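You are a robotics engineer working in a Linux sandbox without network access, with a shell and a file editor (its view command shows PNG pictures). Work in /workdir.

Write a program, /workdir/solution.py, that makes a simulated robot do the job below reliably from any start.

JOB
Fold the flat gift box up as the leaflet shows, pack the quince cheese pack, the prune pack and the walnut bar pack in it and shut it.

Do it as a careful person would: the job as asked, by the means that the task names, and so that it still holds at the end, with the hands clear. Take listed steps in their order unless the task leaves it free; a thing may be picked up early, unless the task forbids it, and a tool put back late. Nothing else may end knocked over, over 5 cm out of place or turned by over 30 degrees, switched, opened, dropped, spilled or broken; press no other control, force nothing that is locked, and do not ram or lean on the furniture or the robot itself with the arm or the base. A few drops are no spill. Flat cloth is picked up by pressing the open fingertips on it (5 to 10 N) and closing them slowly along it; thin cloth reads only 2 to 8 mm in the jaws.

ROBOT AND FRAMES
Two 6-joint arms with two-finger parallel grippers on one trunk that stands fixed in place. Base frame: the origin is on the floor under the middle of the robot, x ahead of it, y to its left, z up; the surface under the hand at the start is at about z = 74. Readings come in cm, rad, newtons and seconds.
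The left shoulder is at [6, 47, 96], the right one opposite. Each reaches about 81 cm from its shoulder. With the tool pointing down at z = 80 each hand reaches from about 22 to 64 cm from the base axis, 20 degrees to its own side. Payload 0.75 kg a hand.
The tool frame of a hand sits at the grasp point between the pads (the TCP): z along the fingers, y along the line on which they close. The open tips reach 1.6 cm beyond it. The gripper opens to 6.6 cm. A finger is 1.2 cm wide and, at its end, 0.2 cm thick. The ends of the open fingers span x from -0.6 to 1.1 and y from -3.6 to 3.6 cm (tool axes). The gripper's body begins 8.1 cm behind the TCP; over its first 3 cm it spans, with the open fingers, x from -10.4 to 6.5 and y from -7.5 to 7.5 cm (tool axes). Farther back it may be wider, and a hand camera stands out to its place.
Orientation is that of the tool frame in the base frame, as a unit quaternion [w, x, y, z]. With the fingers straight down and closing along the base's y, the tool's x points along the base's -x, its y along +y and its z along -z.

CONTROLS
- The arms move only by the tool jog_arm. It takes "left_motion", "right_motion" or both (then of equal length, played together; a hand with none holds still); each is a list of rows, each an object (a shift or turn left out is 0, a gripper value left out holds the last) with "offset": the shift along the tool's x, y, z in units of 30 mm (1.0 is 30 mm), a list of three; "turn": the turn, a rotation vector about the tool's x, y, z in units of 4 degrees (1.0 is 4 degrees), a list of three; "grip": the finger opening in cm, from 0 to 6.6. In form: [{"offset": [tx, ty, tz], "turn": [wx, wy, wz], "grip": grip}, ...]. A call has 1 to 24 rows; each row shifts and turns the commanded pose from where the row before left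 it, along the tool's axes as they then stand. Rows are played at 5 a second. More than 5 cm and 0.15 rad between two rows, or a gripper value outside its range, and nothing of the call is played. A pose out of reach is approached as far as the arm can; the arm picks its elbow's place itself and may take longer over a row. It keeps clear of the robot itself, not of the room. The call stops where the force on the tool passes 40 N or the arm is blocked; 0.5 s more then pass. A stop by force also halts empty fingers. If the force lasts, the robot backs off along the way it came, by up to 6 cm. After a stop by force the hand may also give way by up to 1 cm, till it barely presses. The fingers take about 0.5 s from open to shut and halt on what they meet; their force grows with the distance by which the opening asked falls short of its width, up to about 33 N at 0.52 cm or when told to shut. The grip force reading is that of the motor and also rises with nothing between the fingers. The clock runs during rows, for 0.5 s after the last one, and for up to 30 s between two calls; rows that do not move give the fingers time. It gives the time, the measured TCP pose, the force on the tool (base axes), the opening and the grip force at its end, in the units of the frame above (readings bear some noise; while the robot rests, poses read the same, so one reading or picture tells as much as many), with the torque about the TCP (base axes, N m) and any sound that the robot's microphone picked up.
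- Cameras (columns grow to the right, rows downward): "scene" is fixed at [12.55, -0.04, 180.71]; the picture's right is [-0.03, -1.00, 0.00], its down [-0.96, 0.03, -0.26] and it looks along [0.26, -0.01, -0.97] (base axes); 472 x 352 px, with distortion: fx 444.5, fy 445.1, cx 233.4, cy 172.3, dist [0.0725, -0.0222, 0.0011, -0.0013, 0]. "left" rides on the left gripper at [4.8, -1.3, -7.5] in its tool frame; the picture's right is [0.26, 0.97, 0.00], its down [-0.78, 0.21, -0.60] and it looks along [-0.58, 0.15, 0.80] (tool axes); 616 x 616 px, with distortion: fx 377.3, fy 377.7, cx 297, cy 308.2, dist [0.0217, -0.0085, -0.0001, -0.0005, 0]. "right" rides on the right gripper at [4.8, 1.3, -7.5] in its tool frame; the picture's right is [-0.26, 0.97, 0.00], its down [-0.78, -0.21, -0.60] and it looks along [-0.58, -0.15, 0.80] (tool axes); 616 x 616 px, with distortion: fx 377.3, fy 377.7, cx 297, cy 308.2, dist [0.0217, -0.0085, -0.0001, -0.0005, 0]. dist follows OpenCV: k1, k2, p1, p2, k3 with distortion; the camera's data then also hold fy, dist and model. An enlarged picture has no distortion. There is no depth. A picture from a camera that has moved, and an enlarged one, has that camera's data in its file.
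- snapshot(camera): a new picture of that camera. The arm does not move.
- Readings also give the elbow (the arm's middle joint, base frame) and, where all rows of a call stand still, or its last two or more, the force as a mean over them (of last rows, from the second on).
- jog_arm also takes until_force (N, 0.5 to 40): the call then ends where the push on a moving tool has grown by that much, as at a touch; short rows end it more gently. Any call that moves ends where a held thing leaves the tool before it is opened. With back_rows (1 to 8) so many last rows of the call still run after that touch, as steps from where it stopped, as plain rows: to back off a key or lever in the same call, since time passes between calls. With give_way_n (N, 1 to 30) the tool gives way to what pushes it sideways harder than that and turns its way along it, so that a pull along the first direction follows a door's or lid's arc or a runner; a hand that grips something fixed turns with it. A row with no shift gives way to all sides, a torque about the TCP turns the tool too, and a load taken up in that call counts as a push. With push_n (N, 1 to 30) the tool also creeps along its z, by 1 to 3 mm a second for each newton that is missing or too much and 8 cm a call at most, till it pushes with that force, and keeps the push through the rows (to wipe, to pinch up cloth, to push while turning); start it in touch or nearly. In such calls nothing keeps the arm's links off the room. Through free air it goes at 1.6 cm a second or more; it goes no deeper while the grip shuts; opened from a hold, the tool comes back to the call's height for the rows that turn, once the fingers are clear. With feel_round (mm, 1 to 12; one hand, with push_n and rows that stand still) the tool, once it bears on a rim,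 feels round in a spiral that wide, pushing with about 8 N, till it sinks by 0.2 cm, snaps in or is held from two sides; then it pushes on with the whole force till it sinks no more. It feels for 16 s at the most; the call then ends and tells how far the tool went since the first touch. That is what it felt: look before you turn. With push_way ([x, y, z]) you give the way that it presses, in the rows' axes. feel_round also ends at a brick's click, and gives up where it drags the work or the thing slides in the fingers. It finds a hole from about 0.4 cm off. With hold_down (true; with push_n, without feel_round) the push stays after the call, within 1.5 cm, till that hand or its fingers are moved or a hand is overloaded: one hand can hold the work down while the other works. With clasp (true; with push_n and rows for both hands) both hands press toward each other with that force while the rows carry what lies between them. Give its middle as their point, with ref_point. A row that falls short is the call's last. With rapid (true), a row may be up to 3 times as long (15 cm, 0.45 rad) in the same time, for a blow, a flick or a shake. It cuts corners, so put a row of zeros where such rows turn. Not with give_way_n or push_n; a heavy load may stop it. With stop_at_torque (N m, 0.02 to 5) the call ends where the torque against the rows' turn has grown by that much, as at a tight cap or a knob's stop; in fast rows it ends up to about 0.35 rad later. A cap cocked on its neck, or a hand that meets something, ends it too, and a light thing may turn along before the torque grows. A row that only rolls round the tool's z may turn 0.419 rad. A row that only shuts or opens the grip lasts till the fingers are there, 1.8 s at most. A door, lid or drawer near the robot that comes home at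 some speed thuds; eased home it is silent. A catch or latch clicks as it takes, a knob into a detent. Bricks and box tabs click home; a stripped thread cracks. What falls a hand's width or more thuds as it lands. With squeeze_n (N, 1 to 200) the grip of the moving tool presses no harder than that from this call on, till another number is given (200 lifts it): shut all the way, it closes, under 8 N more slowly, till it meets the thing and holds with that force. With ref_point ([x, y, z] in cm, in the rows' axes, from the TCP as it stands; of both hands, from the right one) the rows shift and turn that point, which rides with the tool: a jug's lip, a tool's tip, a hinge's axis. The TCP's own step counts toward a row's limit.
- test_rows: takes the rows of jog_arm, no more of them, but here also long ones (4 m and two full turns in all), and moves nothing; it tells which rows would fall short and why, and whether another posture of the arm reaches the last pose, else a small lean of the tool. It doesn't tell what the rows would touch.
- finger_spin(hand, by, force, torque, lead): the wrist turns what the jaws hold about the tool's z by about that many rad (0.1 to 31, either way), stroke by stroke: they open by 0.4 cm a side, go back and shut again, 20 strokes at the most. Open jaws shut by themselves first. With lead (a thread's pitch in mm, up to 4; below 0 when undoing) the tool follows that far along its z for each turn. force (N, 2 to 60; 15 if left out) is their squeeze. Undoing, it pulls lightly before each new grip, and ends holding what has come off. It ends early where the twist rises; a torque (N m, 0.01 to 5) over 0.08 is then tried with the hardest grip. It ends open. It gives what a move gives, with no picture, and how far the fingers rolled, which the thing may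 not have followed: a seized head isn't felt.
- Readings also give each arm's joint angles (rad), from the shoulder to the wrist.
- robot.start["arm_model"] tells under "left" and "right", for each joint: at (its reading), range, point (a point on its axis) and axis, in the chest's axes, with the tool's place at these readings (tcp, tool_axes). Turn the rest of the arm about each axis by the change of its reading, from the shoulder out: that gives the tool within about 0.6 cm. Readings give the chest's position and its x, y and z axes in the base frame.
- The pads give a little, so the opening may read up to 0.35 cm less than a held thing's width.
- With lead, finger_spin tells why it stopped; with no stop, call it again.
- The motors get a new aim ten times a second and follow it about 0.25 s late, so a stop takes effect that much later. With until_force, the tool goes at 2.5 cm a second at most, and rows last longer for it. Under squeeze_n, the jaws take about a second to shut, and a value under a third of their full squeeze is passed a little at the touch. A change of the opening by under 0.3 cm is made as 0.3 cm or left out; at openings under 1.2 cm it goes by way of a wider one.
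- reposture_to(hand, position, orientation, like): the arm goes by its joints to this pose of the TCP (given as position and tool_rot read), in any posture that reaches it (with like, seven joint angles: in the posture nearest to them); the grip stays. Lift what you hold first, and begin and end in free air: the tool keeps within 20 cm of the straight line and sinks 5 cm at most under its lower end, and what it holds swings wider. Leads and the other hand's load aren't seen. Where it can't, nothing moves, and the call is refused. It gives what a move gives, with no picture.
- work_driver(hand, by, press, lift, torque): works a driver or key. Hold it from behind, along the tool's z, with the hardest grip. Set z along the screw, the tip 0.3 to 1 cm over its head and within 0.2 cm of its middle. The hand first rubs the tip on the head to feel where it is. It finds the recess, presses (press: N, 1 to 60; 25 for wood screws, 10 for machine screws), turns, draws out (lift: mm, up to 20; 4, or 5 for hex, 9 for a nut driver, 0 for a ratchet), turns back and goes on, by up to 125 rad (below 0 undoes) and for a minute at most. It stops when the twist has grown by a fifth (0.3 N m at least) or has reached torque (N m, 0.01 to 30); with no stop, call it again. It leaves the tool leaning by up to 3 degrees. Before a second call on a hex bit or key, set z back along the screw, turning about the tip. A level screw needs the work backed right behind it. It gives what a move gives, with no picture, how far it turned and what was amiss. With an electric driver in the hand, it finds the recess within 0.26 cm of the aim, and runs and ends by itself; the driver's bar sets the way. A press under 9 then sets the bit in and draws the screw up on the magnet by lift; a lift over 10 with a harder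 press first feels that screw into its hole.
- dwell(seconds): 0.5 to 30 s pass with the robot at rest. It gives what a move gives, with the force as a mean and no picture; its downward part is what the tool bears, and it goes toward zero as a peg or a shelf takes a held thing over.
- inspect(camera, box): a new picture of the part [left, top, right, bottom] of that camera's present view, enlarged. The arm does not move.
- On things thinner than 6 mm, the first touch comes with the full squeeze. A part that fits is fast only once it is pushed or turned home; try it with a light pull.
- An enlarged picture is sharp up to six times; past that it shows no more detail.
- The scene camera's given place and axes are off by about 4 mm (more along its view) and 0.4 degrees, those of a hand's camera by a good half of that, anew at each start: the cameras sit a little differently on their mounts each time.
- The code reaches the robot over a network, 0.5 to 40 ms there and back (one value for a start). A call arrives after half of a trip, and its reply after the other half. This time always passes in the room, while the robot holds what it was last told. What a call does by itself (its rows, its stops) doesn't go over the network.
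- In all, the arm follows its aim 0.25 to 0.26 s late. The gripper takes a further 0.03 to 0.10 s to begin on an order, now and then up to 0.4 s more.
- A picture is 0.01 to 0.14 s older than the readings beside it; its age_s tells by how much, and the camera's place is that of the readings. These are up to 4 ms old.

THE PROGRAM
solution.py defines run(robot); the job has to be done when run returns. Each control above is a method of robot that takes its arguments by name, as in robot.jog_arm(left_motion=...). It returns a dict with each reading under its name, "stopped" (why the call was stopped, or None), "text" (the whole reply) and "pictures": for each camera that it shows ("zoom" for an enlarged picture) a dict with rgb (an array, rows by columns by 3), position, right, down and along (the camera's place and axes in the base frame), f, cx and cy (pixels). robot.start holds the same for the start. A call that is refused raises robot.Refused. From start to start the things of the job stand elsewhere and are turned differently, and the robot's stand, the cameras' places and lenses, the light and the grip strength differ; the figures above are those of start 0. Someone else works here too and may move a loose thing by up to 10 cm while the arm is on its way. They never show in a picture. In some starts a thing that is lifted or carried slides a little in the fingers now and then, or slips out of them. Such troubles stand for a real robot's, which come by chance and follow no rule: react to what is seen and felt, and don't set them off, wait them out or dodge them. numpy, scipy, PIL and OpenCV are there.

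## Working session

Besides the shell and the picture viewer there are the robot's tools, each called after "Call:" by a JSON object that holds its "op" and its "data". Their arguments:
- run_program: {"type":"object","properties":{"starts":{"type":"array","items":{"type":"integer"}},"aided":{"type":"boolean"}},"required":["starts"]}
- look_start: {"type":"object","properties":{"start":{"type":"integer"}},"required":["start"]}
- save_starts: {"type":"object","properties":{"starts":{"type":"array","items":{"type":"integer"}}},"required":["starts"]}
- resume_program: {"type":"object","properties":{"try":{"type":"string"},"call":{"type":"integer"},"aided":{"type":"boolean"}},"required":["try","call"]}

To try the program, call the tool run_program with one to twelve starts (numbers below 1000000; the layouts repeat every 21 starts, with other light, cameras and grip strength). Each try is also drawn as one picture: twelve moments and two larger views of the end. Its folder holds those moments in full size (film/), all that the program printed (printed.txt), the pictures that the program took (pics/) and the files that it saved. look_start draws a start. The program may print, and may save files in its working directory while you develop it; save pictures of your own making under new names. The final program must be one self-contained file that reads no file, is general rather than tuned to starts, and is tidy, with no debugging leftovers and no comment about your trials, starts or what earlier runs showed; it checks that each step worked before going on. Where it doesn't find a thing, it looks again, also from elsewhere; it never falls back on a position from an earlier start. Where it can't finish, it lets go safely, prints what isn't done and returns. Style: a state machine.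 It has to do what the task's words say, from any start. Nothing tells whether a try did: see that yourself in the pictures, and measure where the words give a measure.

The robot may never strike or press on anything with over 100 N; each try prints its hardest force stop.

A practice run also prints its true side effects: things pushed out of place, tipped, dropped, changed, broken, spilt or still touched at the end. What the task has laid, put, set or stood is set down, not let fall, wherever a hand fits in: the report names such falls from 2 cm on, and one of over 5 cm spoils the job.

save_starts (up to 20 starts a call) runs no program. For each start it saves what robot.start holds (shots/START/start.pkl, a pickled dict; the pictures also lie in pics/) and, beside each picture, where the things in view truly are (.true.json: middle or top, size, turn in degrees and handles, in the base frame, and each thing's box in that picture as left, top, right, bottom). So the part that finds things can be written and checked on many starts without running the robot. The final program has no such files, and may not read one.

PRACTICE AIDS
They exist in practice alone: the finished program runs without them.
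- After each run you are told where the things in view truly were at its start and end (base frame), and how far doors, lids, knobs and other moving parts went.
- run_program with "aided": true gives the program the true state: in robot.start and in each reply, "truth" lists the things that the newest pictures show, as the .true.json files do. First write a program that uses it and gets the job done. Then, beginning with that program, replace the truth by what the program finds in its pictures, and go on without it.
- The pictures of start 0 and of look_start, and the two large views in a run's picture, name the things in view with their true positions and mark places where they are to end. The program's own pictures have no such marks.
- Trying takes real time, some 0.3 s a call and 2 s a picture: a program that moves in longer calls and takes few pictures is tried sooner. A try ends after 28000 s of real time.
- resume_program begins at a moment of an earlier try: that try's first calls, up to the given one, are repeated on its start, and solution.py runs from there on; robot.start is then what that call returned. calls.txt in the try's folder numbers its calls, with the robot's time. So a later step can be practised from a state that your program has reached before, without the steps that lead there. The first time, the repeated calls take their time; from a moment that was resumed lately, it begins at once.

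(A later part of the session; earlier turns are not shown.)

```bash
cd /workdir/dev; cat task.py; cat dbg.py
```

```text
SIDES, WINGS = ('far', 'near'), ('far_wing', 'near_wing')
EARS = ('far_fe', 'far_be', 'near_fe', 'near_be')
RESTS = [(30, 40, 102), (24, 45, 104), (28, 20, 110), (20, 22, 104), (18, 45, 110)]


class Task(Job):
    """The states: each does a step, checks it and names the next state; a step that fails raises Setback."""

    def orient(self):
        view = View(self.robot.start['pictures']['scene'], 'scene')
        work = np.array([[x, y, TABLE + 2] for x in range(23, 54, 2) for y in range(-44, 38, 2)])
        for h in HANDS:
            def hidden(rest):
                view.screens = silhouette(h, ik(h, np.array(rest, float), DOWN), 6.6)
                return round(view.screened(work).mean(), 2)
            self.rests[h] = min([(x, y * SIDE[h], z) for x, y, z in RESTS], key=hidden)
            self.reposture(h, self.home(h).p, DOWN)
        self.find(range(-90, 91, 2))
        self.room.foot, score = find_leaflet(self.whole, TABLE)
        self.room.top, edge = find_table(self.whole, TABLE)
        self.room.near_edge = max(edge, PLATE_EDGE)
        log('   room', self.rests, f1(self.room.foot, 0), round(float(score), 2), edge)
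        if score < 0.4:
            raise Setback('the leaflet is not in sight')
        self.look([self.overhead(self.corners())])
        return 'calibrate'

    def calibrate(self):
        """Looks at the blank from several postures of each arm, which tells how their readings err."""
        shift = (self.est.box().p - [34, 5, 0]) * [1, 1, 0]
        for h, s in SIDE.items():
            for p, z, yaw in (([33, 4 + 8 * s, 93], [0, -0.2 * s, -1], -70), ([34, 4 + 6 * s, 88], [0.3, -0.7 * s, -1], 20),
                              ([36, 4 + 3 * s, 90], [-0.2, -0.5 * s, -1], -170)):
                aims = [(Aim(p + t * shift, tool(z, rot(UP, s * yaw) @ Y), 6.6),) for t in (1, 0.75, 0.5, 0.25, 0)]
                _, option, _ = self.choose(h, aims, lambda a: [a], enough=2.0, least=0.5)
                if option is not None:
                    self.travel(h, *option)
                    self.look([h])
            self.travel(h, self.home(h))
        self.survey()
        return 'clear'

    def clear(self):
        """Moves aside the packs that lie where the box is to be folded."""
        for name in PACKS:
            self.locate(name)
        for name in sorted(PACKS, key=lambda name: self.packs[name].p[1]):
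            if self.packs[name].corners()[:, 1].max() > CLEAR_Y:
                spot = self.parking(name)
                self.move_pack(name, lambda: spot)
        self.withdraw()
        return 'sides'

    def next_fold(self, names):
        """Of the folds not yet done, the one for which the box stands best."""
        handy = 'near' if self.est.box().p[0] > 37 else 'far'
        return min((name for name in names if name not in self.done), key=lambda name: not name.startswith(handy), default=None)

    def expect(self, name, least):
        if self.angle(name) < least:
            raise Setback(f'the fold "{name}" has sprung back')
        self.done.add(name)

    def sides(self):
        name = self.next_fold(SIDES)
        if name is None:
            return 'ears'
        self.fold_side(name)
        self.expect(name, 76)
        return 'sides'

    def ears(self):
        name = self.next_fold(EARS)
        if name is None:
            return 'front_up'
        self.fold_ear(name)
        self.expect(name, 65)
        return 'ears'

    def front_up(self):
        if self.angle('front') < 25:
            self.raise_front()
        if self.angle('front') < 25:
            raise Setback('the front wall has sprung back')
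        return 'front_top'

    def front_top(self):
        self.crease_top()
        return 'front_roll'

    def front_roll(self):
        if not self.clicks:
            self.roll_front()
        if not self.clicks:
            self.survey(front=(21, 90))
        if self.clicks or self.angle('front') > 84:
            self.est.expect(2, front=90, far=89, near=89, far_fe=90, near_fe=90, top=79, inner=101)
            self.seat_tabs()
            self.survey()
        if not self.clicks or self.angle('front') < 85:
            self.clicks = 0
            self.est.expect(4, top=52, inner=60)
            raise Setback('the tabs have not clicked')
        self.done.add('front')
        self.room.least_y = -6.0
        return 'back_up'

    def back_up(self):
        if self.tries % 2:
            for name in ('far_be', 'near_be'):
                self.fold_ear(name)
        self.raise_back()
        self.expect('back', 24)
        return 'wings_in'

    def wings_in(self):
        for name in WINGS:
            if self.angle(name) < 40:
                self.fold_wing(name)
                if self.angle(name) < 40:
                    raise Setback('a wing has sprung back')
                return 'wings_in'
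        return 'flap_in'

    def flap_in(self):
        if self.angle('flap') < 50:
            self.fold_flap()
        self.expect('flap', 50)
        return 'wings_upright'

    def wings_upright(self):
        name = self.next_fold(WINGS)
        if name is None:
            return 'lid_up'
        self.crease_wing(name)
        self.expect(name, 82)
        return 'wings_upright'

    def lid_up(self):
        self.stand_lid()
        self.expect('back', 28)
        self.seat_tabs()
        return 'pack'

    def pack(self):
        name = next((name for name in PACKS if name not in self.done), None)
        if name is None:
            return 'shut_lid'
        self.locate(name)
        self.move_pack(name, lambda: self.berth(name))
        if not self.packed(name):
            raise Setback(f'the {name} pack does not lie flat in the box')
        self.done.add(name)
        return 'pack'

    def shut_lid(self):
        self.survey()
        self.lower_lid()
        self.tuck_flap()
        if not self.flush():
            raise Setback('the lid does not lie flush')
        return 'finished'

    def unsure(self, state):
        """The folds that a failed step may have left at any angle, with the angles between which to seek them."""
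        name = self.next_fold({'sides': SIDES, 'ears': EARS, 'wings_in': WINGS, 'wings_upright': WINGS}.get(state, ()))
        if state == 'ears' and name:
            return {PANELS[name][0]: (66, 102), name: (-42, 102)}
        if state == 'wings_in':
            return {name: (0, 90) for name in WINGS}
        if name:
            return {name: (0, 105)}
        return {'front_up': {'front': (0, 90)}, 'front_top': {'front': (0, 90), 'top': (0, 60)}, 'front_roll': {'front': (21, 90)},
                'back_up': {'back': (0, 60), 'lid': (-6, 30)},
                'flap_in': {'back': (0, 60), 'flap': (0, 90)}, 'lid_up': {'back': (0, 70), 'lid': (-6, 45)},
                'shut_lid': {'back': (30, 90), 'lid': (6, 92)}}.get(state, {})

    def free(self, h):
        """Takes a hand off whatever it touches."""
        a = Aim(*self.pose(h), self.opening(h))
        if self.carrying and h == 'right' and a.grip > 1.5:
            self.carrying = False
            a = a.moved(UP * (self.floor(a.p[:2]) + TIP + 0.4 - a.p[2]))
            self.go({h: [a]}, step=1)
        if h in self.holding:
            self.go({h: [self.holding[h]]})
            self.let_go(h)
        elif a.p[2] < TABLE + 6 or box_gap(self.balls(h), self.est.box()) < 4:
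            a = a.moved(0, min(6.6, a.grip + 1.5 * (a.grip > 0.05)))
            back = self.backed(a, 5)
            self.go({h: [a, a, back.moved(UP * max(0, 2 + a.p[2] - back.p[2]))]}, squeeze_n=200)

    def let_everything_go(self):
        for h in sorted(HANDS, key=lambda h: h in self.holding):
            for _ in range(2):
                try:
                    self.free(h)
                    break
                except Setback:
                    self.holding.pop(h, None)
        self.carrying, self.est.tilt = False, 0.0

    def recover(self, state):
        self.let_everything_go()
        if state != 'orient':
            self.withdraw()
            for h in HANDS:
                self.reposture(h, self.home(h).p, DOWN)
            self.est.loosen(0.7, 2)
            self.survey(**self.unsure(state))

    def work(self, state='orient'):
        setbacks, troubled = 0, False
        while state != 'finished':
            try:
                if troubled:
                    self.recover(state)
                self.mark(state)
                state, troubled, self.tries = getattr(self, state)(), False, 0
            except (Setback, ArithmeticError, ValueError) as setback:
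                if not isinstance(setback, Setback): log(__import__('traceback').format_exc()[-900:])
                log('SETBACK', state, self.n, setback)
                setbacks, troubled, self.tries = setbacks + 1, True, self.tries + 1
                if self.tries > 4 or setbacks > 24:
                    self.let_everything_go()
                    print(f'Not done: the step "{state}" and all after it, since {setback}.')
                    return
        print('The box is folded, packed and shut.')
import pickle, base64, time
T0 = time.time()
class Dbg(Task):
    def __init__(self, robot):
        self.truth = {}; self.n = 0; self.lines = []
        if 'RESUME' in globals():
            self.robot = robot
            d = pickle.loads(base64.b64decode(RESUME[1]))
            class R: start = d['last']; Refused = robot.Refused
            Job.__init__(self, R); self.robot = robot
            self.est.__dict__.update(d.pop('est')); self.room.__dict__.update(d.pop('room'))
            for h, a in d.pop('aim').items(): self.aim[h].__dict__.update(a)
            w = d.pop('whole'); self.whole = View(dict(w, rgb=np.zeros(w['shape'], np.uint8)), 'scene'); self.holding = {h: Aim(**{k: v for k, v in a.items() if k != 'folds'}) for h, a in d.pop('holding').items()}
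            for n, k in d.pop('packs', {}).items(): self.packs[n] = Pack(n, 0, 0, 0, 0); self.packs[n].__dict__.update(k)
            self.__dict__.update(d); self.resumed = RESUME[0]
        else:
            Job.__init__(self, robot); self.resumed = None
        self.note(robot.start, 'start', {})
    def note(self, r, control, args):
        with open('trace.pkl', 'ab') as f: pickle.dump((self.n, dict(self.sent), {k: v for k, v in r.items() if k != 'pictures'}, {h: (a.p, a.R, a.force) for h, a in self.aim.items()}, control, self.est.x.copy()), f)
        for x in r.get('truth') or []: self.truth[x['name'].replace('flat gift box ', '')] = dict(x, seen=self.n)
        odd = [l for l in r['text'].split('\n') if l and l.split(':')[0] not in r and 'times; it has' not in l]
        if odd: log('  ODD', self.n, odd)
        if r.get('stopped'): log('  STOP', self.n, r['stopped'][:150])
        for key in r:
            if 'sound' in key or 'heard' in key: log('  SOUND', self.n, r[key])
        if control in ('snapshot', 'inspect'):
            cam = args['camera']; pic = r['pictures'][cam if control == 'snapshot' else 'zoom']
            with open(f'pic{self.n}.pkl', 'wb') as f: pickle.dump(dict(pic, rgb=cv2.imencode('.png', pic['rgb'])[1], cam=cam + ('' if control == 'snapshot' else '_zoom'), est=dict(self.est.__dict__)), f)
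    def call(self, control, **args):
        r = Job.call(self, control, **args); self.n += 1; self.note(r, control, args); return r
    def save(self, name, quiet=False):
        d = {k: v for k, v in self.__dict__.items() if k not in ('robot', 'last', 'est', 'aim', 'room', 'resumed', 'whole', 'holding', 'packs')}
        d['packs'] = {n: k.__dict__ for n, k in self.packs.items()}
        d['whole'] = dict(self.whole.pic, rgb=None, shape=self.whole.pic['rgb'].shape); d['holding'] = {h: a.__dict__ for h, a in self.holding.items()}
        d.update(est=self.est.__dict__, room=self.room.__dict__, aim={h: a.__dict__ for h, a in self.aim.items()}, last={k: v for k, v in self.last.items() if k != 'pictures'})
        with open(f'ck_{name}.pkl', 'wb') as f: pickle.dump(d, f)
        if not quiet: log('CK', name, self.n, 't=%d' % self.last['clock'])
    def mark(self, state):
        log(f'== {state} n={self.n} t={self.last["clock"]:.0f} real={time.time()-T0:.0f}')
        if self.whole is not None and not self.tries: self.save(f'{state}{self.n}', True)
    def true_angles(self): return {SHORT[k]: v['now'] for k, v in self.truth.items() if 'now' in v}
    def fine(self, names=('front', 'top', 'inner')):
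        T = self.true_angles(); return '/'.join(str(T.get(n)) for n in names)
    def angs(self, every=False):
        now = {SHORT[k] + ('' if v['seen'] == self.n else '?'): round(v['now']) for k, v in sorted(self.truth.items()) if 'now' in v}
        old = getattr(self, 'shown', {}); self.shown = {k.strip('?'): v for k, v in now.items()}
        return ' '.join(f'{k}={v}' for k, v in now.items() if (every and v) or old.get(k.strip('?'), 0) != v)
    def boxs(self):
        v = self.truth.get('flat gift box')
        if v is None: return ''
        s = f"box={v['centre'][0]},{v['centre'][1]},{v['yaw']:.0f}" + (f" tilt {v['tilt']}" if v['tilt'] else '') + ('' if v['seen'] == self.n else '?')
        old = getattr(self, 'shownbox', ''); self.shownbox = s
        return '' if s == old else s
    def show(self, tag='', hs=''):
        s = f'[{self.n}] {tag}'; B = self.est.box()
        for h in ([hs] if hs in HANDS else HANDS if hs else []):
            p, R = self.pose(h); a = self.aim[h]
            s += f' {h[0]}:{f1((p+R@a.at-B.p+[0,0,.15])@B.R,1)} e={f1(self.miss(h)@B.R,1)} F={[round(v) for v in self.last[h+"_force"]]} g={self.opening(h)}'
        log(s.replace(', ', ','), self.angs(), self.boxs())
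    def seen(self, tag, share, good):
        E = self.est; T = self.true_angles(); v = self.truth.get('flat gift box')
        bad = {n: f'{a:.0f}/{T[n]:.0f}' for n, a in E.box().ang.items() if n in T and abs(a - T[n]) > 3}
        d = f1(np.r_[E.x[:2] - v['centre'][:2], math.degrees(E.x[2]) - v['yaw']]) if v else f1(np.r_[E.x[:2], math.degrees(E.x[2])])
        log(f'[{self.n}] look {tag} {share:.2f} {good:.0f} d={d}'.replace(', ', ','), ('WRONG ' + str(bad).replace("'", '')) if bad else '', self.angs() if T else {n: round(a) for n, a in E.box().ang.items() if abs(a) > 2}, self.boxs())
        if CHEAT:
            for n in bad: E.expect(2, **{n: T[n]})
    def seen_pack(self, name, view, pack, share):
        t = [v for k, v in self.truth.items() if k.startswith(name)]
        if pack is None: return log(f'[{self.n}] pack {name} {view.cam[0]} NONE')
        d = np.r_[pack.p[:2], math.degrees(pack.yaw)]
        if t: d -= [*t[0]['centre'][:2], t[0]['yaw']]; d[2] = (d[2] + 90) % 180 - 90
        B = self.est.box(); v = self.truth.get('flat gift box'); more = ''
        if t and v and pack.p[2] > TABLE: more = f"true in box {f1((np.array(t[0]['centre']) - v['centre']) @ Rz(math.radians(v['yaw'])))} {(t[0]['yaw'] - v['yaw']) % 180:.0f} tilt {t[0]['tilt']}"
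        log(f'[{self.n}] pack {name} {view.cam[0]} {share:.2f} d={f1(d)} {"SIDE" if pack.size[2] > 3 else ""} {more}'.replace(', ', ','))
CHEAT = False
```

```bash
cd /workdir/dev; sed -n 540,745p job.py
```

```text
        self.settle(h)
        self.go({h: [aim(flip, lean, 5.5, 4)]})
        self.go({h: [aim(flip, lean, 5.5, 10)]})
        self.dwell(2)
        self.show('seat ' + self.fine(), h)
        self.go({h: [aim(flip, lean, 5.6), aim(flip, lean, 9)]})
        self.est.expect(2, top=84, inner=96)

    def clamp(self, carry, h='right'):
        """Takes the box by its double wall; gives the aims that `carry` makes of the grasp."""
        def grasp(slant, flip):
            c, n = polar(slant)
            return self.pinch('front', {}, (0, -10.8, 0.33), (n, c), flip, 4.5)
        if h in self.holding and self.holding[h].grip == 0:
            return carry(self.holding[h])
        self.let_go(h)
        option = self.handiest(h, [(a, f) for a in (10, 25, 0, -15) for f in (1, -1)], lambda *o: [grasp(*o)] + carry(grasp(*o))[3::4])
        self.travel(h, self.backed(grasp(*option), 6.5))
        self.confirm(h)
        self.go({h: [grasp(*option)]}, step=1.5)
        self.settle(h)
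        self.play({h: [grasp(*option).moved(0, 0.0, -2 * UP)] * 3})
        self.show('clamp', h)
        self.holding[h] = self.aim[h]
        if not 0.5 < self.opening(h) < 1.3:
            raise Setback('the double wall is not between the fingers')
        return carry(self.aim[h])

    def tipped(self, a, tilts):
        """The aims of a hand that holds the box and tips it about its front edge."""
        box, aims = self.est.box(), []
        pivot = box.p + box.R @ [0, -9.31, -CARD / 2]
        for tilt in tilts:
            turn = rot(box.R @ X, tilt)
            aims.append(Aim(pivot + turn @ (a.p - pivot), turn @ a.R, a.grip, a.force))
            aims[-1].folds = {'tilt': tilt}
        return aims

    def slid(self, a, place, n=21):
        """The aims of a hand that takes the box along to a place."""
        box, aims = self.est.box(), []
        for t in np.linspace(0, 1, n):
            turn = Rz((place[2] - box.yaw) * t)
            aims.append(Aim(box.p + turn @ (a.p - box.p) + t * np.array([*(place[:2] - box.p[:2]), 0]), turn @ a.R, a.grip, a.force))
            aims[-1].folds = None
        return aims

    def carry_box(self, *place):
        self.withdraw()
        self.go({'right': self.clamp(lambda a: self.slid(a, place))})
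        self.holding['right'] = self.aim['right']
        self.est.x[PLACE] = place
        self.est.loosen(0.7, 2)
        self.survey()

    def guide(self, name, point, slants, stages, rest, h='left', tilt=0):
        """Pinches a part of the lid and leads it through stages of the folds' angles, holds it at the last, and lets it go at rest."""
        def aim(slant, flip, angles, grip=0.0):
            c, n = polar(slant)
            return self.pinch(name, angles, (point[0], point[1] + angles.get('pull', 0)), (n, -c), flip, grip)
        def path(slant, flip, marks, n):
            ends = list(itertools.accumulate([{**self.est.box().ang, 'tilt': tilt, 'pull': 0}] + marks, lambda a, b: {**a, **b}))
            return [aim(slant, flip, {k: a[k] + (b[k] - a[k]) * t for k in a}) for a, b in zip(ends, ends[1:]) for t in np.linspace(0, 1, n + 1)[1:]]
        def way(slant, flip):
            return [self.backed(aim(slant, flip, {'tilt': tilt}, 5.0), 6)] + path(slant, flip, stages + [rest], 3)
        (slant, flip), _ = self.arrange((37, -3), h, [(a, f) for a in slants for f in (1, -1)], way)
        g = OTHER[h]
        if tilt or g not in self.holding:
            tipping = self.clamp(lambda a: self.tipped(a, np.linspace(0, tilt, 13)))
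        if tilt:
            self.play({g: tipping})
            self.est.tilt = tilt
            self.est.expect(3, back=self.angle('back'))
            self.show('tipped', g)
        self.travel(h, self.backed(aim(slant, flip, {}, 5.5), 6))
        self.confirm(h)
        self.go({h: [aim(slant, flip, {}, 5.5)]}, step=1.5)
        self.shut(h, self.aim[h])
        self.show('shut', h)
        aims = path(slant, flip, stages + [rest], 12)
        if tilt:
            self.play({h: aims[:12], g: tipping[-2::-1]})
            self.est.tilt, aims = 0.0, aims[12:]
            self.show('level', 'both')
        self.go({h: aims[:-12]}, turn=7)
        self.show(name, h)
        self.dwell(6)
        loose = aims[-1].moved(0, 4.0)
        self.go({h: aims[-12:] + [loose, loose, self.backed(loose, 7)]}, turn=7)
        self.est.loosen(0.3, 1)
        self.est.expect(5, **{name: rest.get(name, self.angle(name)) for name in HINGES if name in ('back', 'lid', *rest)})

    def raise_back(self):
        stages = [{'tilt': 0, 'back': max(33, self.angle('back') + 20)}, {'back': 90, 'lid': 5, 'pull': 0.5 + 0.4 * self.tries}]
        self.guide('flap', (0, 33.3), (15, 0, 30), stages, {'back': 36, 'lid': -1, 'pull': 0}, tilt=20)
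        self.survey(back=(3, 51), lid=(-6, 30))

    def fold_wing(self, name, top=115):
        s = 1 if name == 'far_wing' else -1
        self.guide(name, (s * 11.0, 27.2), (-20 * s, -35 * s, -10 * s), [{name: top}], {name: 0.58 * top})
        self.survey(**{name: (0, 90)})

    def crease_wing(self, name, h='left'):
        """Lays a wing over onto the lid, which the other hand holds down."""
        outward, top = self.est.box().R @ X * -PANELS[name][2][1], 156 + 3 * self.tries
        def way(*o):
            aims = [self.side_push(name, *o, a) for a in (60, 90, top)]
            for a in aims:
                a.folds = {'back': 0, 'lid': 0}
            return [aims[0].moved(outward * 1.2 + UP * 5)] + aims
        options = [(place, lean, flip) for lean in (15, 25, 5) for place in (24, 26, 22) for flip in (1, -1)]
        option, press = self.arrange((37, -4), h, options, way, lambda *_: [(0, 16), (0, 15), (-2, 15), (2, 15)], folds={'back': 0, 'lid': 0})
        self.hold(OTHER[h], press, 13)
        back = self.angle('back')
        self.est.expect(2, back=0, lid=0)
        self.travel(h, way(*option)[0])
        self.confirm(h)
        self.lay_over(h, name, option, min(self.angle(name), 80), top, 3.5, 0.1)
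        self.est.expect(4, back=back)
        self.survey(**{name: (50, 110)})

    def fold_flap(self, top=120):
        self.guide('flap', (0, 33.3), (15, 30, 0), [{'back': 20, 'flap': 60}, {'back': 10, 'flap': top}], {'back': 20, 'flap': 0.58 * top})
        self.survey(flap=(0, 90))

    def drag(self, x, y, yaw):
        """Slides the box under pressing fingertips to another place; it takes both hands to turn it."""
        box = self.est.box()
        def carried(a, t):
            turn = Rz((yaw - box.yaw) * t)
            p = box.p + turn @ (a.p - box.p) + t * np.array([x - box.p[0], y - box.p[1], 0])
            return Aim(p, turn @ a.R, a.grip, a.force)
        def press_for(h, spots):
            best = 0.0, None
            for press in self.presses(h, spots, (15, 25, 35, 45)):
                (room,), filled = swept(h, [press], self.room, box)
                shanks = np.delete(filled[:FINGERS], [0, FINGERS // 2], 0)
                room = min(room, box_gap(shanks, box) + 0.3, *swept(h, [carried(press, t) for t in (0, 0.5, 1)], self.room)[0])
                best = max(best, (room, press), key=lambda b: b[0])
                if best[0] >= 1:
                    break
            return best[1]
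        lid_flat, front_flat = abs(self.angle('back')) + abs(self.angle('lid')) < 8, self.angle('front') < 8
        presses = {'right': press_for('right', [(0, -14), (-3, -14)] if front_flat else [(0, -2), (-3, -2)]), 'left': press_for('left', [(0, 22), (-3, 22)]) if lid_flat else None}
        if None in presses.values():
            yaw = box.yaw
            presses = next(({h: a} for h in HANDS if (a := press_for(h, [(0, 0), (-3, 3 * SIDE[h])]))), None)
            if presses is None:
                raise Setback('neither hand can slide the box')
        for h, press in presses.items():
            self.hold(h, press, 7)
        self.wipe({h: [carried(self.aim[h], t) for t in np.linspace(0, 1, 21)] for h in presses}, 7)
        self.est.x[PLACE] = x, y, yaw
        self.est.loosen(1, 3)
        self.survey()

    def stand_lid(self, h='left', tilt=12):
        """Pushes the lid up from behind, so that it comes to rest nearly upright."""
        def aim(swing, flip, back, lid, tipped=0, **kw):
            pitch = np.interp(back + lid, [20, 128], [28, 55])
            z = rot(UP, swing) @ [0, -polar(pitch)[0], -polar(pitch)[1]]
            folds = {'back': back, 'lid': lid, 'tilt': tipped}
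            a = self.against('lid', folds, (0, 29.6), z, flip * np.cross(z, UP), 0.0, 0, 0.0, **kw)
            a.folds = folds
            return a
        def start(*o):
            return aim(*o, self.angle('back'), self.angle('lid'), tilt, clear=1.5)
        def way(*o):
            return [start(*o).moved(self.est.box().R @ [0, 5, 1]), start(*o), aim(*o, 55, 0), aim(*o, 90, 38)]
        option, _ = self.arrange((37, -3), h, [(a, f) for a in (0, 15, 30) for f in (-1, 1)], way)
        tipping = self.clamp(lambda a: self.tipped(a, np.linspace(0, tilt, 6)))
        self.play({OTHER[h]: tipping})
        self.est.tilt = tilt
        self.travel(h, way(*option)[0])
        self.go({h: [start(*option), aim(*option, self.angle('back'), 0, tilt)]})
        self.show('under', h)
        self.play({OTHER[h]: tipping[::-1]})
        self.est.tilt = 0.0
        rise = [aim(*option, a, 0, push=0.5) for a in np.linspace(self.angle('back') + 2 * tilt, 90, 14)]
        self.go({h: rise + [aim(*option, 90, a, push=0.7) for a in np.linspace(0, 38, 7)]}, turn=7)
        self.show('stood', h)
        self.dwell(8)
        self.go({h: [aim(*option, 90 - 48 * t, 38 - 22 * t) for t in np.linspace(0, 1, 10)] + [aim(*option, 42, 16, clear=5)]}, turn=7)
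        self.est.expect(4, back=42, lid=16)
        self.survey(back=(0, 70))

    # ---- packing

    def floor(self, place):
        box = self.est.box()
        within = place is not None and (np.abs((np.r_[place, 0] - box.p) @ box.R)[:2] < 8.6).all()
        return TABLE + CARD * within

    def sight(self, name, view, near=None, within=13.0):
        def allowed(P):
            close = True if near is None else np.linalg.norm(P[:, :2] - near.p[:2], axis=1) < within + 4
            return (P[:, 0] > self.room.near_edge - 2) & (P[:, 0] < 68) & (np.abs(P[:, 1]) < 60) & close
        pack, share = find_pack(view, name, self.floor, allowed)
        self.seen_pack(name, view, pack, share)
        if share > 0.7:
            self.packs[name] = pack
        return pack, share

    def locate(self, name, h='right'):
        """Finds a pack in the scene picture, with both hands out of the way, or else from a hand."""
        self.withdraw()
```

```bash
cd /workdir/dev; cat base.py arms.py; cat /tmp/show.sh; cat s; cat /tmp/pr.py
```

```text
import copy
import itertools
import math
import re
import numpy as np
import cv2
from scipy.optimize import least_squares
from scipy.spatial.transform import Rotation as Rot

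def unit(v):
    v = np.asarray(v, float)
    return v / np.linalg.norm(v)
def rotv(v): return Rot.from_rotvec(np.asarray(v, float)).as_matrix()
def rot(axis, deg): return rotv(unit(axis) * math.radians(deg))
def logR(R): return Rot.from_matrix(R).as_rotvec()
def qmat(q): return Rot.from_quat([q[1], q[2], q[3], q[0]]).as_matrix()
def matq(R):
    q = Rot.from_matrix(R).as_quat(); return [float(q[3]), float(q[0]), float(q[1]), float(q[2])]
def tool(z, y):
    z = unit(z); y = np.asarray(y, float); y = unit(y - z * (y @ z))
    return np.column_stack([np.cross(y, z), y, z])
def tand(a):
    return math.tan(math.radians(a))


def polar(a):
    return math.cos(math.radians(a)), math.sin(math.radians(a))
def f1(v, n=1): return np.round(np.asarray(v, float), n).tolist()

def log(*a):
    with open('log.txt', 'a') as f: print(*a, file=f)
SHORT = {'left side': 'near', 'right side': 'far', 'left front ear': 'near_fe', 'right front ear': 'far_fe', 'left back ear': 'near_be', 'right back ear': 'far_be', 'front wall': 'front', 'wall top': 'top', 'inner wall': 'inner', 'back wall': 'back', 'lid': 'lid', 'left lid wing': 'near_wing', 'right lid wing': 'far_wing', 'lid flap': 'flap'}
def project(pic, P):
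    P = np.atleast_2d(np.asarray(P, float)) - pic['position']
    z = P @ pic['along']; x = P @ pic['right'] / z; y = P @ pic['down'] / z
    if 'dist' in pic:
        k1, k2, p1, p2, k3 = pic['dist']; r2 = x * x + y * y; k = 1 + r2 * (k1 + r2 * (k2 + r2 * k3))
        x, y = x * k + 2 * p1 * x * y + p2 * (r2 + 2 * x * x), y * k + p1 * (r2 + 2 * y * y) + 2 * p2 * x * y
    return np.column_stack([pic['f'] * x + pic['cx'], pic.get('fy', pic['f']) * y + pic['cy']])
STIFF = np.array([80.0, 165.0, 130.0, 22.0, 35.0, 18.0])
SLACK = np.array([0.006, 0.012, 0.006, 0.006, 0.003, 0.007])
SAG = np.array([0, 0.042, 0.031, 0.03, 0.06, 0])
DOWN = tool([0, 0, -1], [0, 1, 0])
SIDE = {'left': 1, 'right': -1}


class Setback(Exception):
    """A step did not go as planned."""


class Arms:
    """Moves the soft arms to true poses: allows for their sag, friction and reading errors, and for wanted forces."""

    def __init__(self, robot):
        self.robot, self.last = robot, robot.start
        self.est, self.room, self.clicks = Estimate(), Room(), 0
        self.sent, self.aim, self.q, self.carrying = {}, {}, {}, False
        self.rests = {h: (33, 36 * SIDE[h], 102) for h in HANDS}
        self.slack = {h: np.zeros(6) for h in HANDS}
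        self.bias = {h: np.zeros(6) for h in HANDS}
        for h in HANDS:
            self.adopt(h)

    def call(self, control, **args):
        try:
            reply = getattr(self.robot, control)(**args)
        except self.robot.Refused as refusal:
            for h in HANDS:
                self.adopt(h, keep_command=True)
            raise Setback(str(refusal)) from None
        if 'left_position' in reply:
            self.last = reply
        self.clicks += str(reply.get('heard')).count('click')
        return reply

    def read(self, h):
        return np.array(self.last[h + '_position'], float), qmat(self.last[h + '_tool_rot'])

    def read_joints(self, h):
        q = np.delete(np.array(self.last[h + '_joint angles'], float), 2)
        exact = ik(h, *self.read(h), q)
        return q if exact is None else exact

    def opening(self, h):
        return self.last[h + '_gripper_width']

    def posture(self, h):
        return self.read_joints(h) + self.est.x[OFFSET[h]]

    def pose(self, h):
        return fk(h, self.posture(h))

    def balls(self, h):
        return arm_balls(h, self.posture(h), self.opening(h))

    def miss(self, h):
        (p, R), a = self.pose(h), self.aim[h]
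        return p - a.p + (R - a.R) @ a.at

    def adopt(self, h, keep_command=False):
        self.q[h], self.aim[h] = self.posture(h), Aim(*self.pose(h))
        if not keep_command:
            self.sent[h] = self.read(h)
        self.slack[h][:] = 0

    def reposture(self, h, p, R):
        self.call('reposture_to', hand=h, position=[float(v) for v in p], orientation=matq(R))
        self.adopt(h)
        self.sent[h] = (np.array(p, float), R)

    def command(self, h, a):
        """The pose to be sent so that the hand comes to the aim."""
        q = ik(h, a.p, a.R, self.q[h])
        if q is None or (q < LIMITS[:, 0]).any() or (q > LIMITS[:, 1]).any():
            raise Setback('a pose is out of reach')
        self.bias[h] *= math.exp(-np.abs(q - self.q[h]).max() / 0.6)
        self.slack[h] = np.clip(self.slack[h] + 3 * (q - self.q[h]), -SLACK, SLACK)
        self.q[h] = q
        _, _, axes, pts = fk(h, q, True)
        torque = np.cross(axes, a.p + a.R @ a.at - pts) @ a.force / 100
        sag = SAG * (np.cross(axes, a.p - a.R[:, 2] * 10 - pts) @ [0, 0, -0.01])
        return fk(h, q - self.est.x[OFFSET[h]] + self.slack[h] + self.bias[h] - sag + torque / STIFF)

    def play(self, aims, **options):
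        """Sends both hands through their lists of aims, a row or more for each; card may slip on the way."""
        rows, poses, origin = {h: [] for h in aims}, {h: [self.sent[h]] for h in aims}, []
        for i in range(max(len(v) for v in aims.values())):
            steps = {}
            for h, seq in aims.items():
                a = seq[min(i, len(seq) - 1)]
                (p, R), (p2, R2) = poses[h][-1], self.command(h, a)
                steps[h] = p, R, p2 - p, logR(R.T @ R2), a.grip
            n = max(math.ceil(max(np.linalg.norm(d) / 4.5, np.linalg.norm(w) / 0.14, 1)) for _, _, d, w, _ in steps.values())
            origin += [i] * n
            for h, (p, R, d, w, grip) in steps.items():
                for j in range(1, n + 1):
                    row = {'offset': (poses[h][-1][1].T @ d / n / 3).tolist(), 'turn': (np.degrees(w) / n / 4).tolist()}
                    rows[h].append(row if grip is None else dict(row, grip=float(grip)))
                    poses[h].append((p + d * j / n, R @ rotv(w * j / n)))
        self.aim.update({h: seq[-1] for h, seq in aims.items()})
        for k in range(0, len(origin), 24):
            reply = self.call('jog_arm', **{h + '_motion': v[k:k + 24] for h, v in rows.items()}, **options)
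            short = [line for line in reply['text'].splitlines() if 'out of reach' in line]
            why = reply['stopped'] or ' '.join(short)
            row = re.search(r'row (\d+)', why)
            played = min(k + (int(row[1]) if row else 24), len(origin))
            self.sent.update({h: v[played] for h, v in poses.items()})
            if not why:
                continue
            rest = {h: aims[h][min(origin[played - 1], len(aims[h]) - 1):] if h in aims else [self.aim[h]] for h in HANDS}
            for h in HANDS:
                self.adopt(h, keep_command=not reply['stopped'] and h + ' hand' not in why)
            if 'left the tool' not in why or self.carrying:
                raise Setback(why)
            return self.play(rest, **options)

    @staticmethod
    def between(a, way, step=2.5, turn=5.5):
        """Aims in short steps from a through the way, each leg straight for its point `at`."""
        out = []
        for b in way:
            w, start, end = logR(a.R.T @ b.R), a.p + a.R @ b.at, b.p + b.R @ b.at
            n = math.ceil(max(1, np.linalg.norm(end - start) / step, math.degrees(np.linalg.norm(w)) / turn,
                              np.linalg.norm(b.force - a.force) / 6) - 1e-6)
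            for t in np.arange(1, n + 1) / n:
                R = a.R @ rotv(w * t)
                grip = b.grip if None in (a.grip, b.grip) else a.grip + (b.grip - a.grip) * t
                out.append(Aim(start + (end - start) * t - R @ b.at, R, grip, a.force + (b.force - a.force) * t, b.at))
            a = b
        return out

    def go(self, ways, step=2.5, turn=5.5, **options):
        self.play({h: self.between(self.aim[h], way, step, turn) for h, way in ways.items()}, **options)

    def settle(self, h, tolerance=0.15):
        """Corrects what the hand still misses of its aim, in free air."""
        for _ in range(2):
            if np.linalg.norm(self.miss(h)) < tolerance:
                return
            d = self.q[h] - self.posture(h)
            self.bias[h] += 0.6 * d
            self.slack[h] = np.clip(self.slack[h] + d * (np.abs(d) > 0.0015), -SLACK, SLACK)
            self.play({h: [self.aim[h]]})

    def dwell(self, seconds):
        self.call('dwell', seconds=seconds)

    def home(self, h):
        return Aim(self.rests[h], DOWN, 6.6)

    def route(self, h, stops, grip):
        """Aims along straight lines in joint space through these postures."""
        out, a = [], self.q[h]
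        for b in stops:
            n = int(np.max(np.abs(b - a) / [0.055, 0.055, 0.07, 0.12, 0.12, 0.135])) + 1
            out += [Aim(*fk(h, a + (b - a) * (i + 1) / n), grip) for i in range(n)]
            a = b
        return out

    def raised(self, h, a, height):
        """The posture of an aim lifted to this height, drawn toward the shoulder as far as reach demands."""
        q = ik(h, a.p, a.R)
        inward = unit((MIRROR[h] @ SHOULDER - a.p) * [1, 1, 0])
        for d in range(0, 20, 2):
            up = ik(h, a.p + UP * max(0, height - a.p[2]) + inward * d, a.R, q)
            if up is not None and ease(up) > 0.5:
                return up
        return q

    def travel(self, h, goal):
        """Takes a hand through free air to an aim, by the shortest of several ways that has room."""
        end = ik(h, goal.p, goal.R)
        if end is None:
            raise Setback('a pose is out of reach')
        here, home = Aim(*fk(h, self.q[h])), ik(h, self.home(h).p, DOWN)
        ways = [[end]]
        for height in (86, 92, 100):
            a, b = self.raised(h, here, height), self.raised(h, goal, height)
            ways += [[a, end], [b, end], [a, b, end], [a, np.r_[home[:5], a[5]], np.r_[home[:5], b[5]], b, end]]
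        other, box, best = self.balls(OTHER[h]), self.est.box(), None
        grip = self.opening(h) if goal.grip is None else goal.grip
        for stops in ways:
            aims = self.route(h, stops, goal.grip)
            rooms, q = [], self.q[h]
            for a in [here] + aims:
                q = ik(h, a.p, a.R, q)
                balls = arm_balls(h, q, grip)
                rooms.append(min(2.0, self.room.gap(balls), gap(balls, other), box_gap(balls, box), balls[:FINGERS, 2].min() - TABLE - 3))
            k = np.arange(len(rooms))
            wanted = np.minimum(2.0, np.minimum(rooms[0] + 0.3 * k, rooms[-1] + 0.3 * k[::-1]))
            cost = len(aims) + 100 * max(0, np.max(wanted - rooms) - 0.3)
            if best is None or cost < best[0]:
                best = cost, aims
            if cost == len(aims):
                break
        self.play({h: best[1][:-1] + [goal]})
show () 
{ 
    cut -c1-${W:-190} /workdir/runs/${R:-046}_start$1/log.txt | awk -v a=$2 -v b=$3 '{ if (match($0,/^\[[0-9]+\]/)) n=substr($0,2,RLENGTH-2)+0; else if (match($0,/n=[0-9]+/)) n=substr($0,RSTART+2,RLENGTH-2)+0; if (n>=a && n<=b) print }' | grep -v "^SETBACK.*stopped" | sed 's/the force on the tool passed its limit at/F/; s/(the readings.*//'
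}
#!/usr/bin/env python3
# s [run] : compact summary of all starts of a run
import sys,glob,re
pre=sys.argv[1] if len(sys.argv)>1 else sorted(glob.glob('/workdir/runs/*'))[-1].split('/')[-1][:3]
for d in sorted(glob.glob(f'/workdir/runs/{pre}*')):
    try: L=open(d+'/log.txt').read().split('\n')
    except OSError: print(d,'no log'); continue
    out=[]; last=None; wrong={}
    for i,l in enumerate(L):
        if l.startswith('=='):
            s=l.split()
            if s[1]!=last: out.append(f'{s[1]}{s[2][2:]}')
            last=s[1]
        elif l.startswith('SETBACK'): out.append('\n  !! '+l[8:130]+'\n    ')
        elif l.startswith('   place'): out.append('>')
        elif 'Error' in l or l.startswith('  File'): out.append('\n'+l)
        elif l.startswith('END'): out.append('\n  '+l)
        elif 'SOUND' in l and 'click' not in l: out.append('['+l.strip()[6:60]+']')
        elif 'SOUND' in l: out.append('click')
        m=re.search(r'WRONG \{(.*?)\}',l)
        if m and '?' not in m[1]:
            for w in m[1].split(', '):
                n,v=w.split(': '); a,b=map(float,v.split('/'))
                if abs(a-b)>9 and abs(a-b-wrong.get(n,0))>5: out.append(f'({n} {v})')
                wrong[n]=a-b
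    print(d.split('/')[-1],' '.join(out))
import sys,glob,re
for d in sorted(glob.glob(f'/workdir/runs/{sys.argv[1]}_start*')):
    L=open(d+'/log.txt').read().split('\n'); st=None
    for i,l in enumerate(L):
        if l.startswith('=='): st=l.split()[1]
        if st in ('sides','front_up') and re.match(r'\[\d+\] down l',l) or st=='front_up' and re.match(r'\[\d+\] down r',l):
            bear=[x for x in L[max(0,i-8):i] if ' bear ' in x]
            b=re.search(r'sent (\d+) idle (-?\d+) .:(\[.*?\]).*F=(\[.*?\])',bear[-1])
            g=lambda x: re.sub(r' g=[\d.]+| near_.e\??=-?\d+| far_.e\??=-?\d+','',x)
            nxt=[g(x) for x in L[i+1:i+4] if re.match(r'\[\d+\] (in|up|more)|  STOP',x)]
            dn=re.search(r':(\[.*?\]) e=.* F=(\[.*?\])',l)
            print(d[-7:].lstrip('_').replace('start','s'),f'sent{b[1]} {b[4]} dn{dn[1]}{dn[2]} |',' | '.join(re.sub(r'(l|r):\[.*?\] ','',x)[:110] for x in nxt))
```

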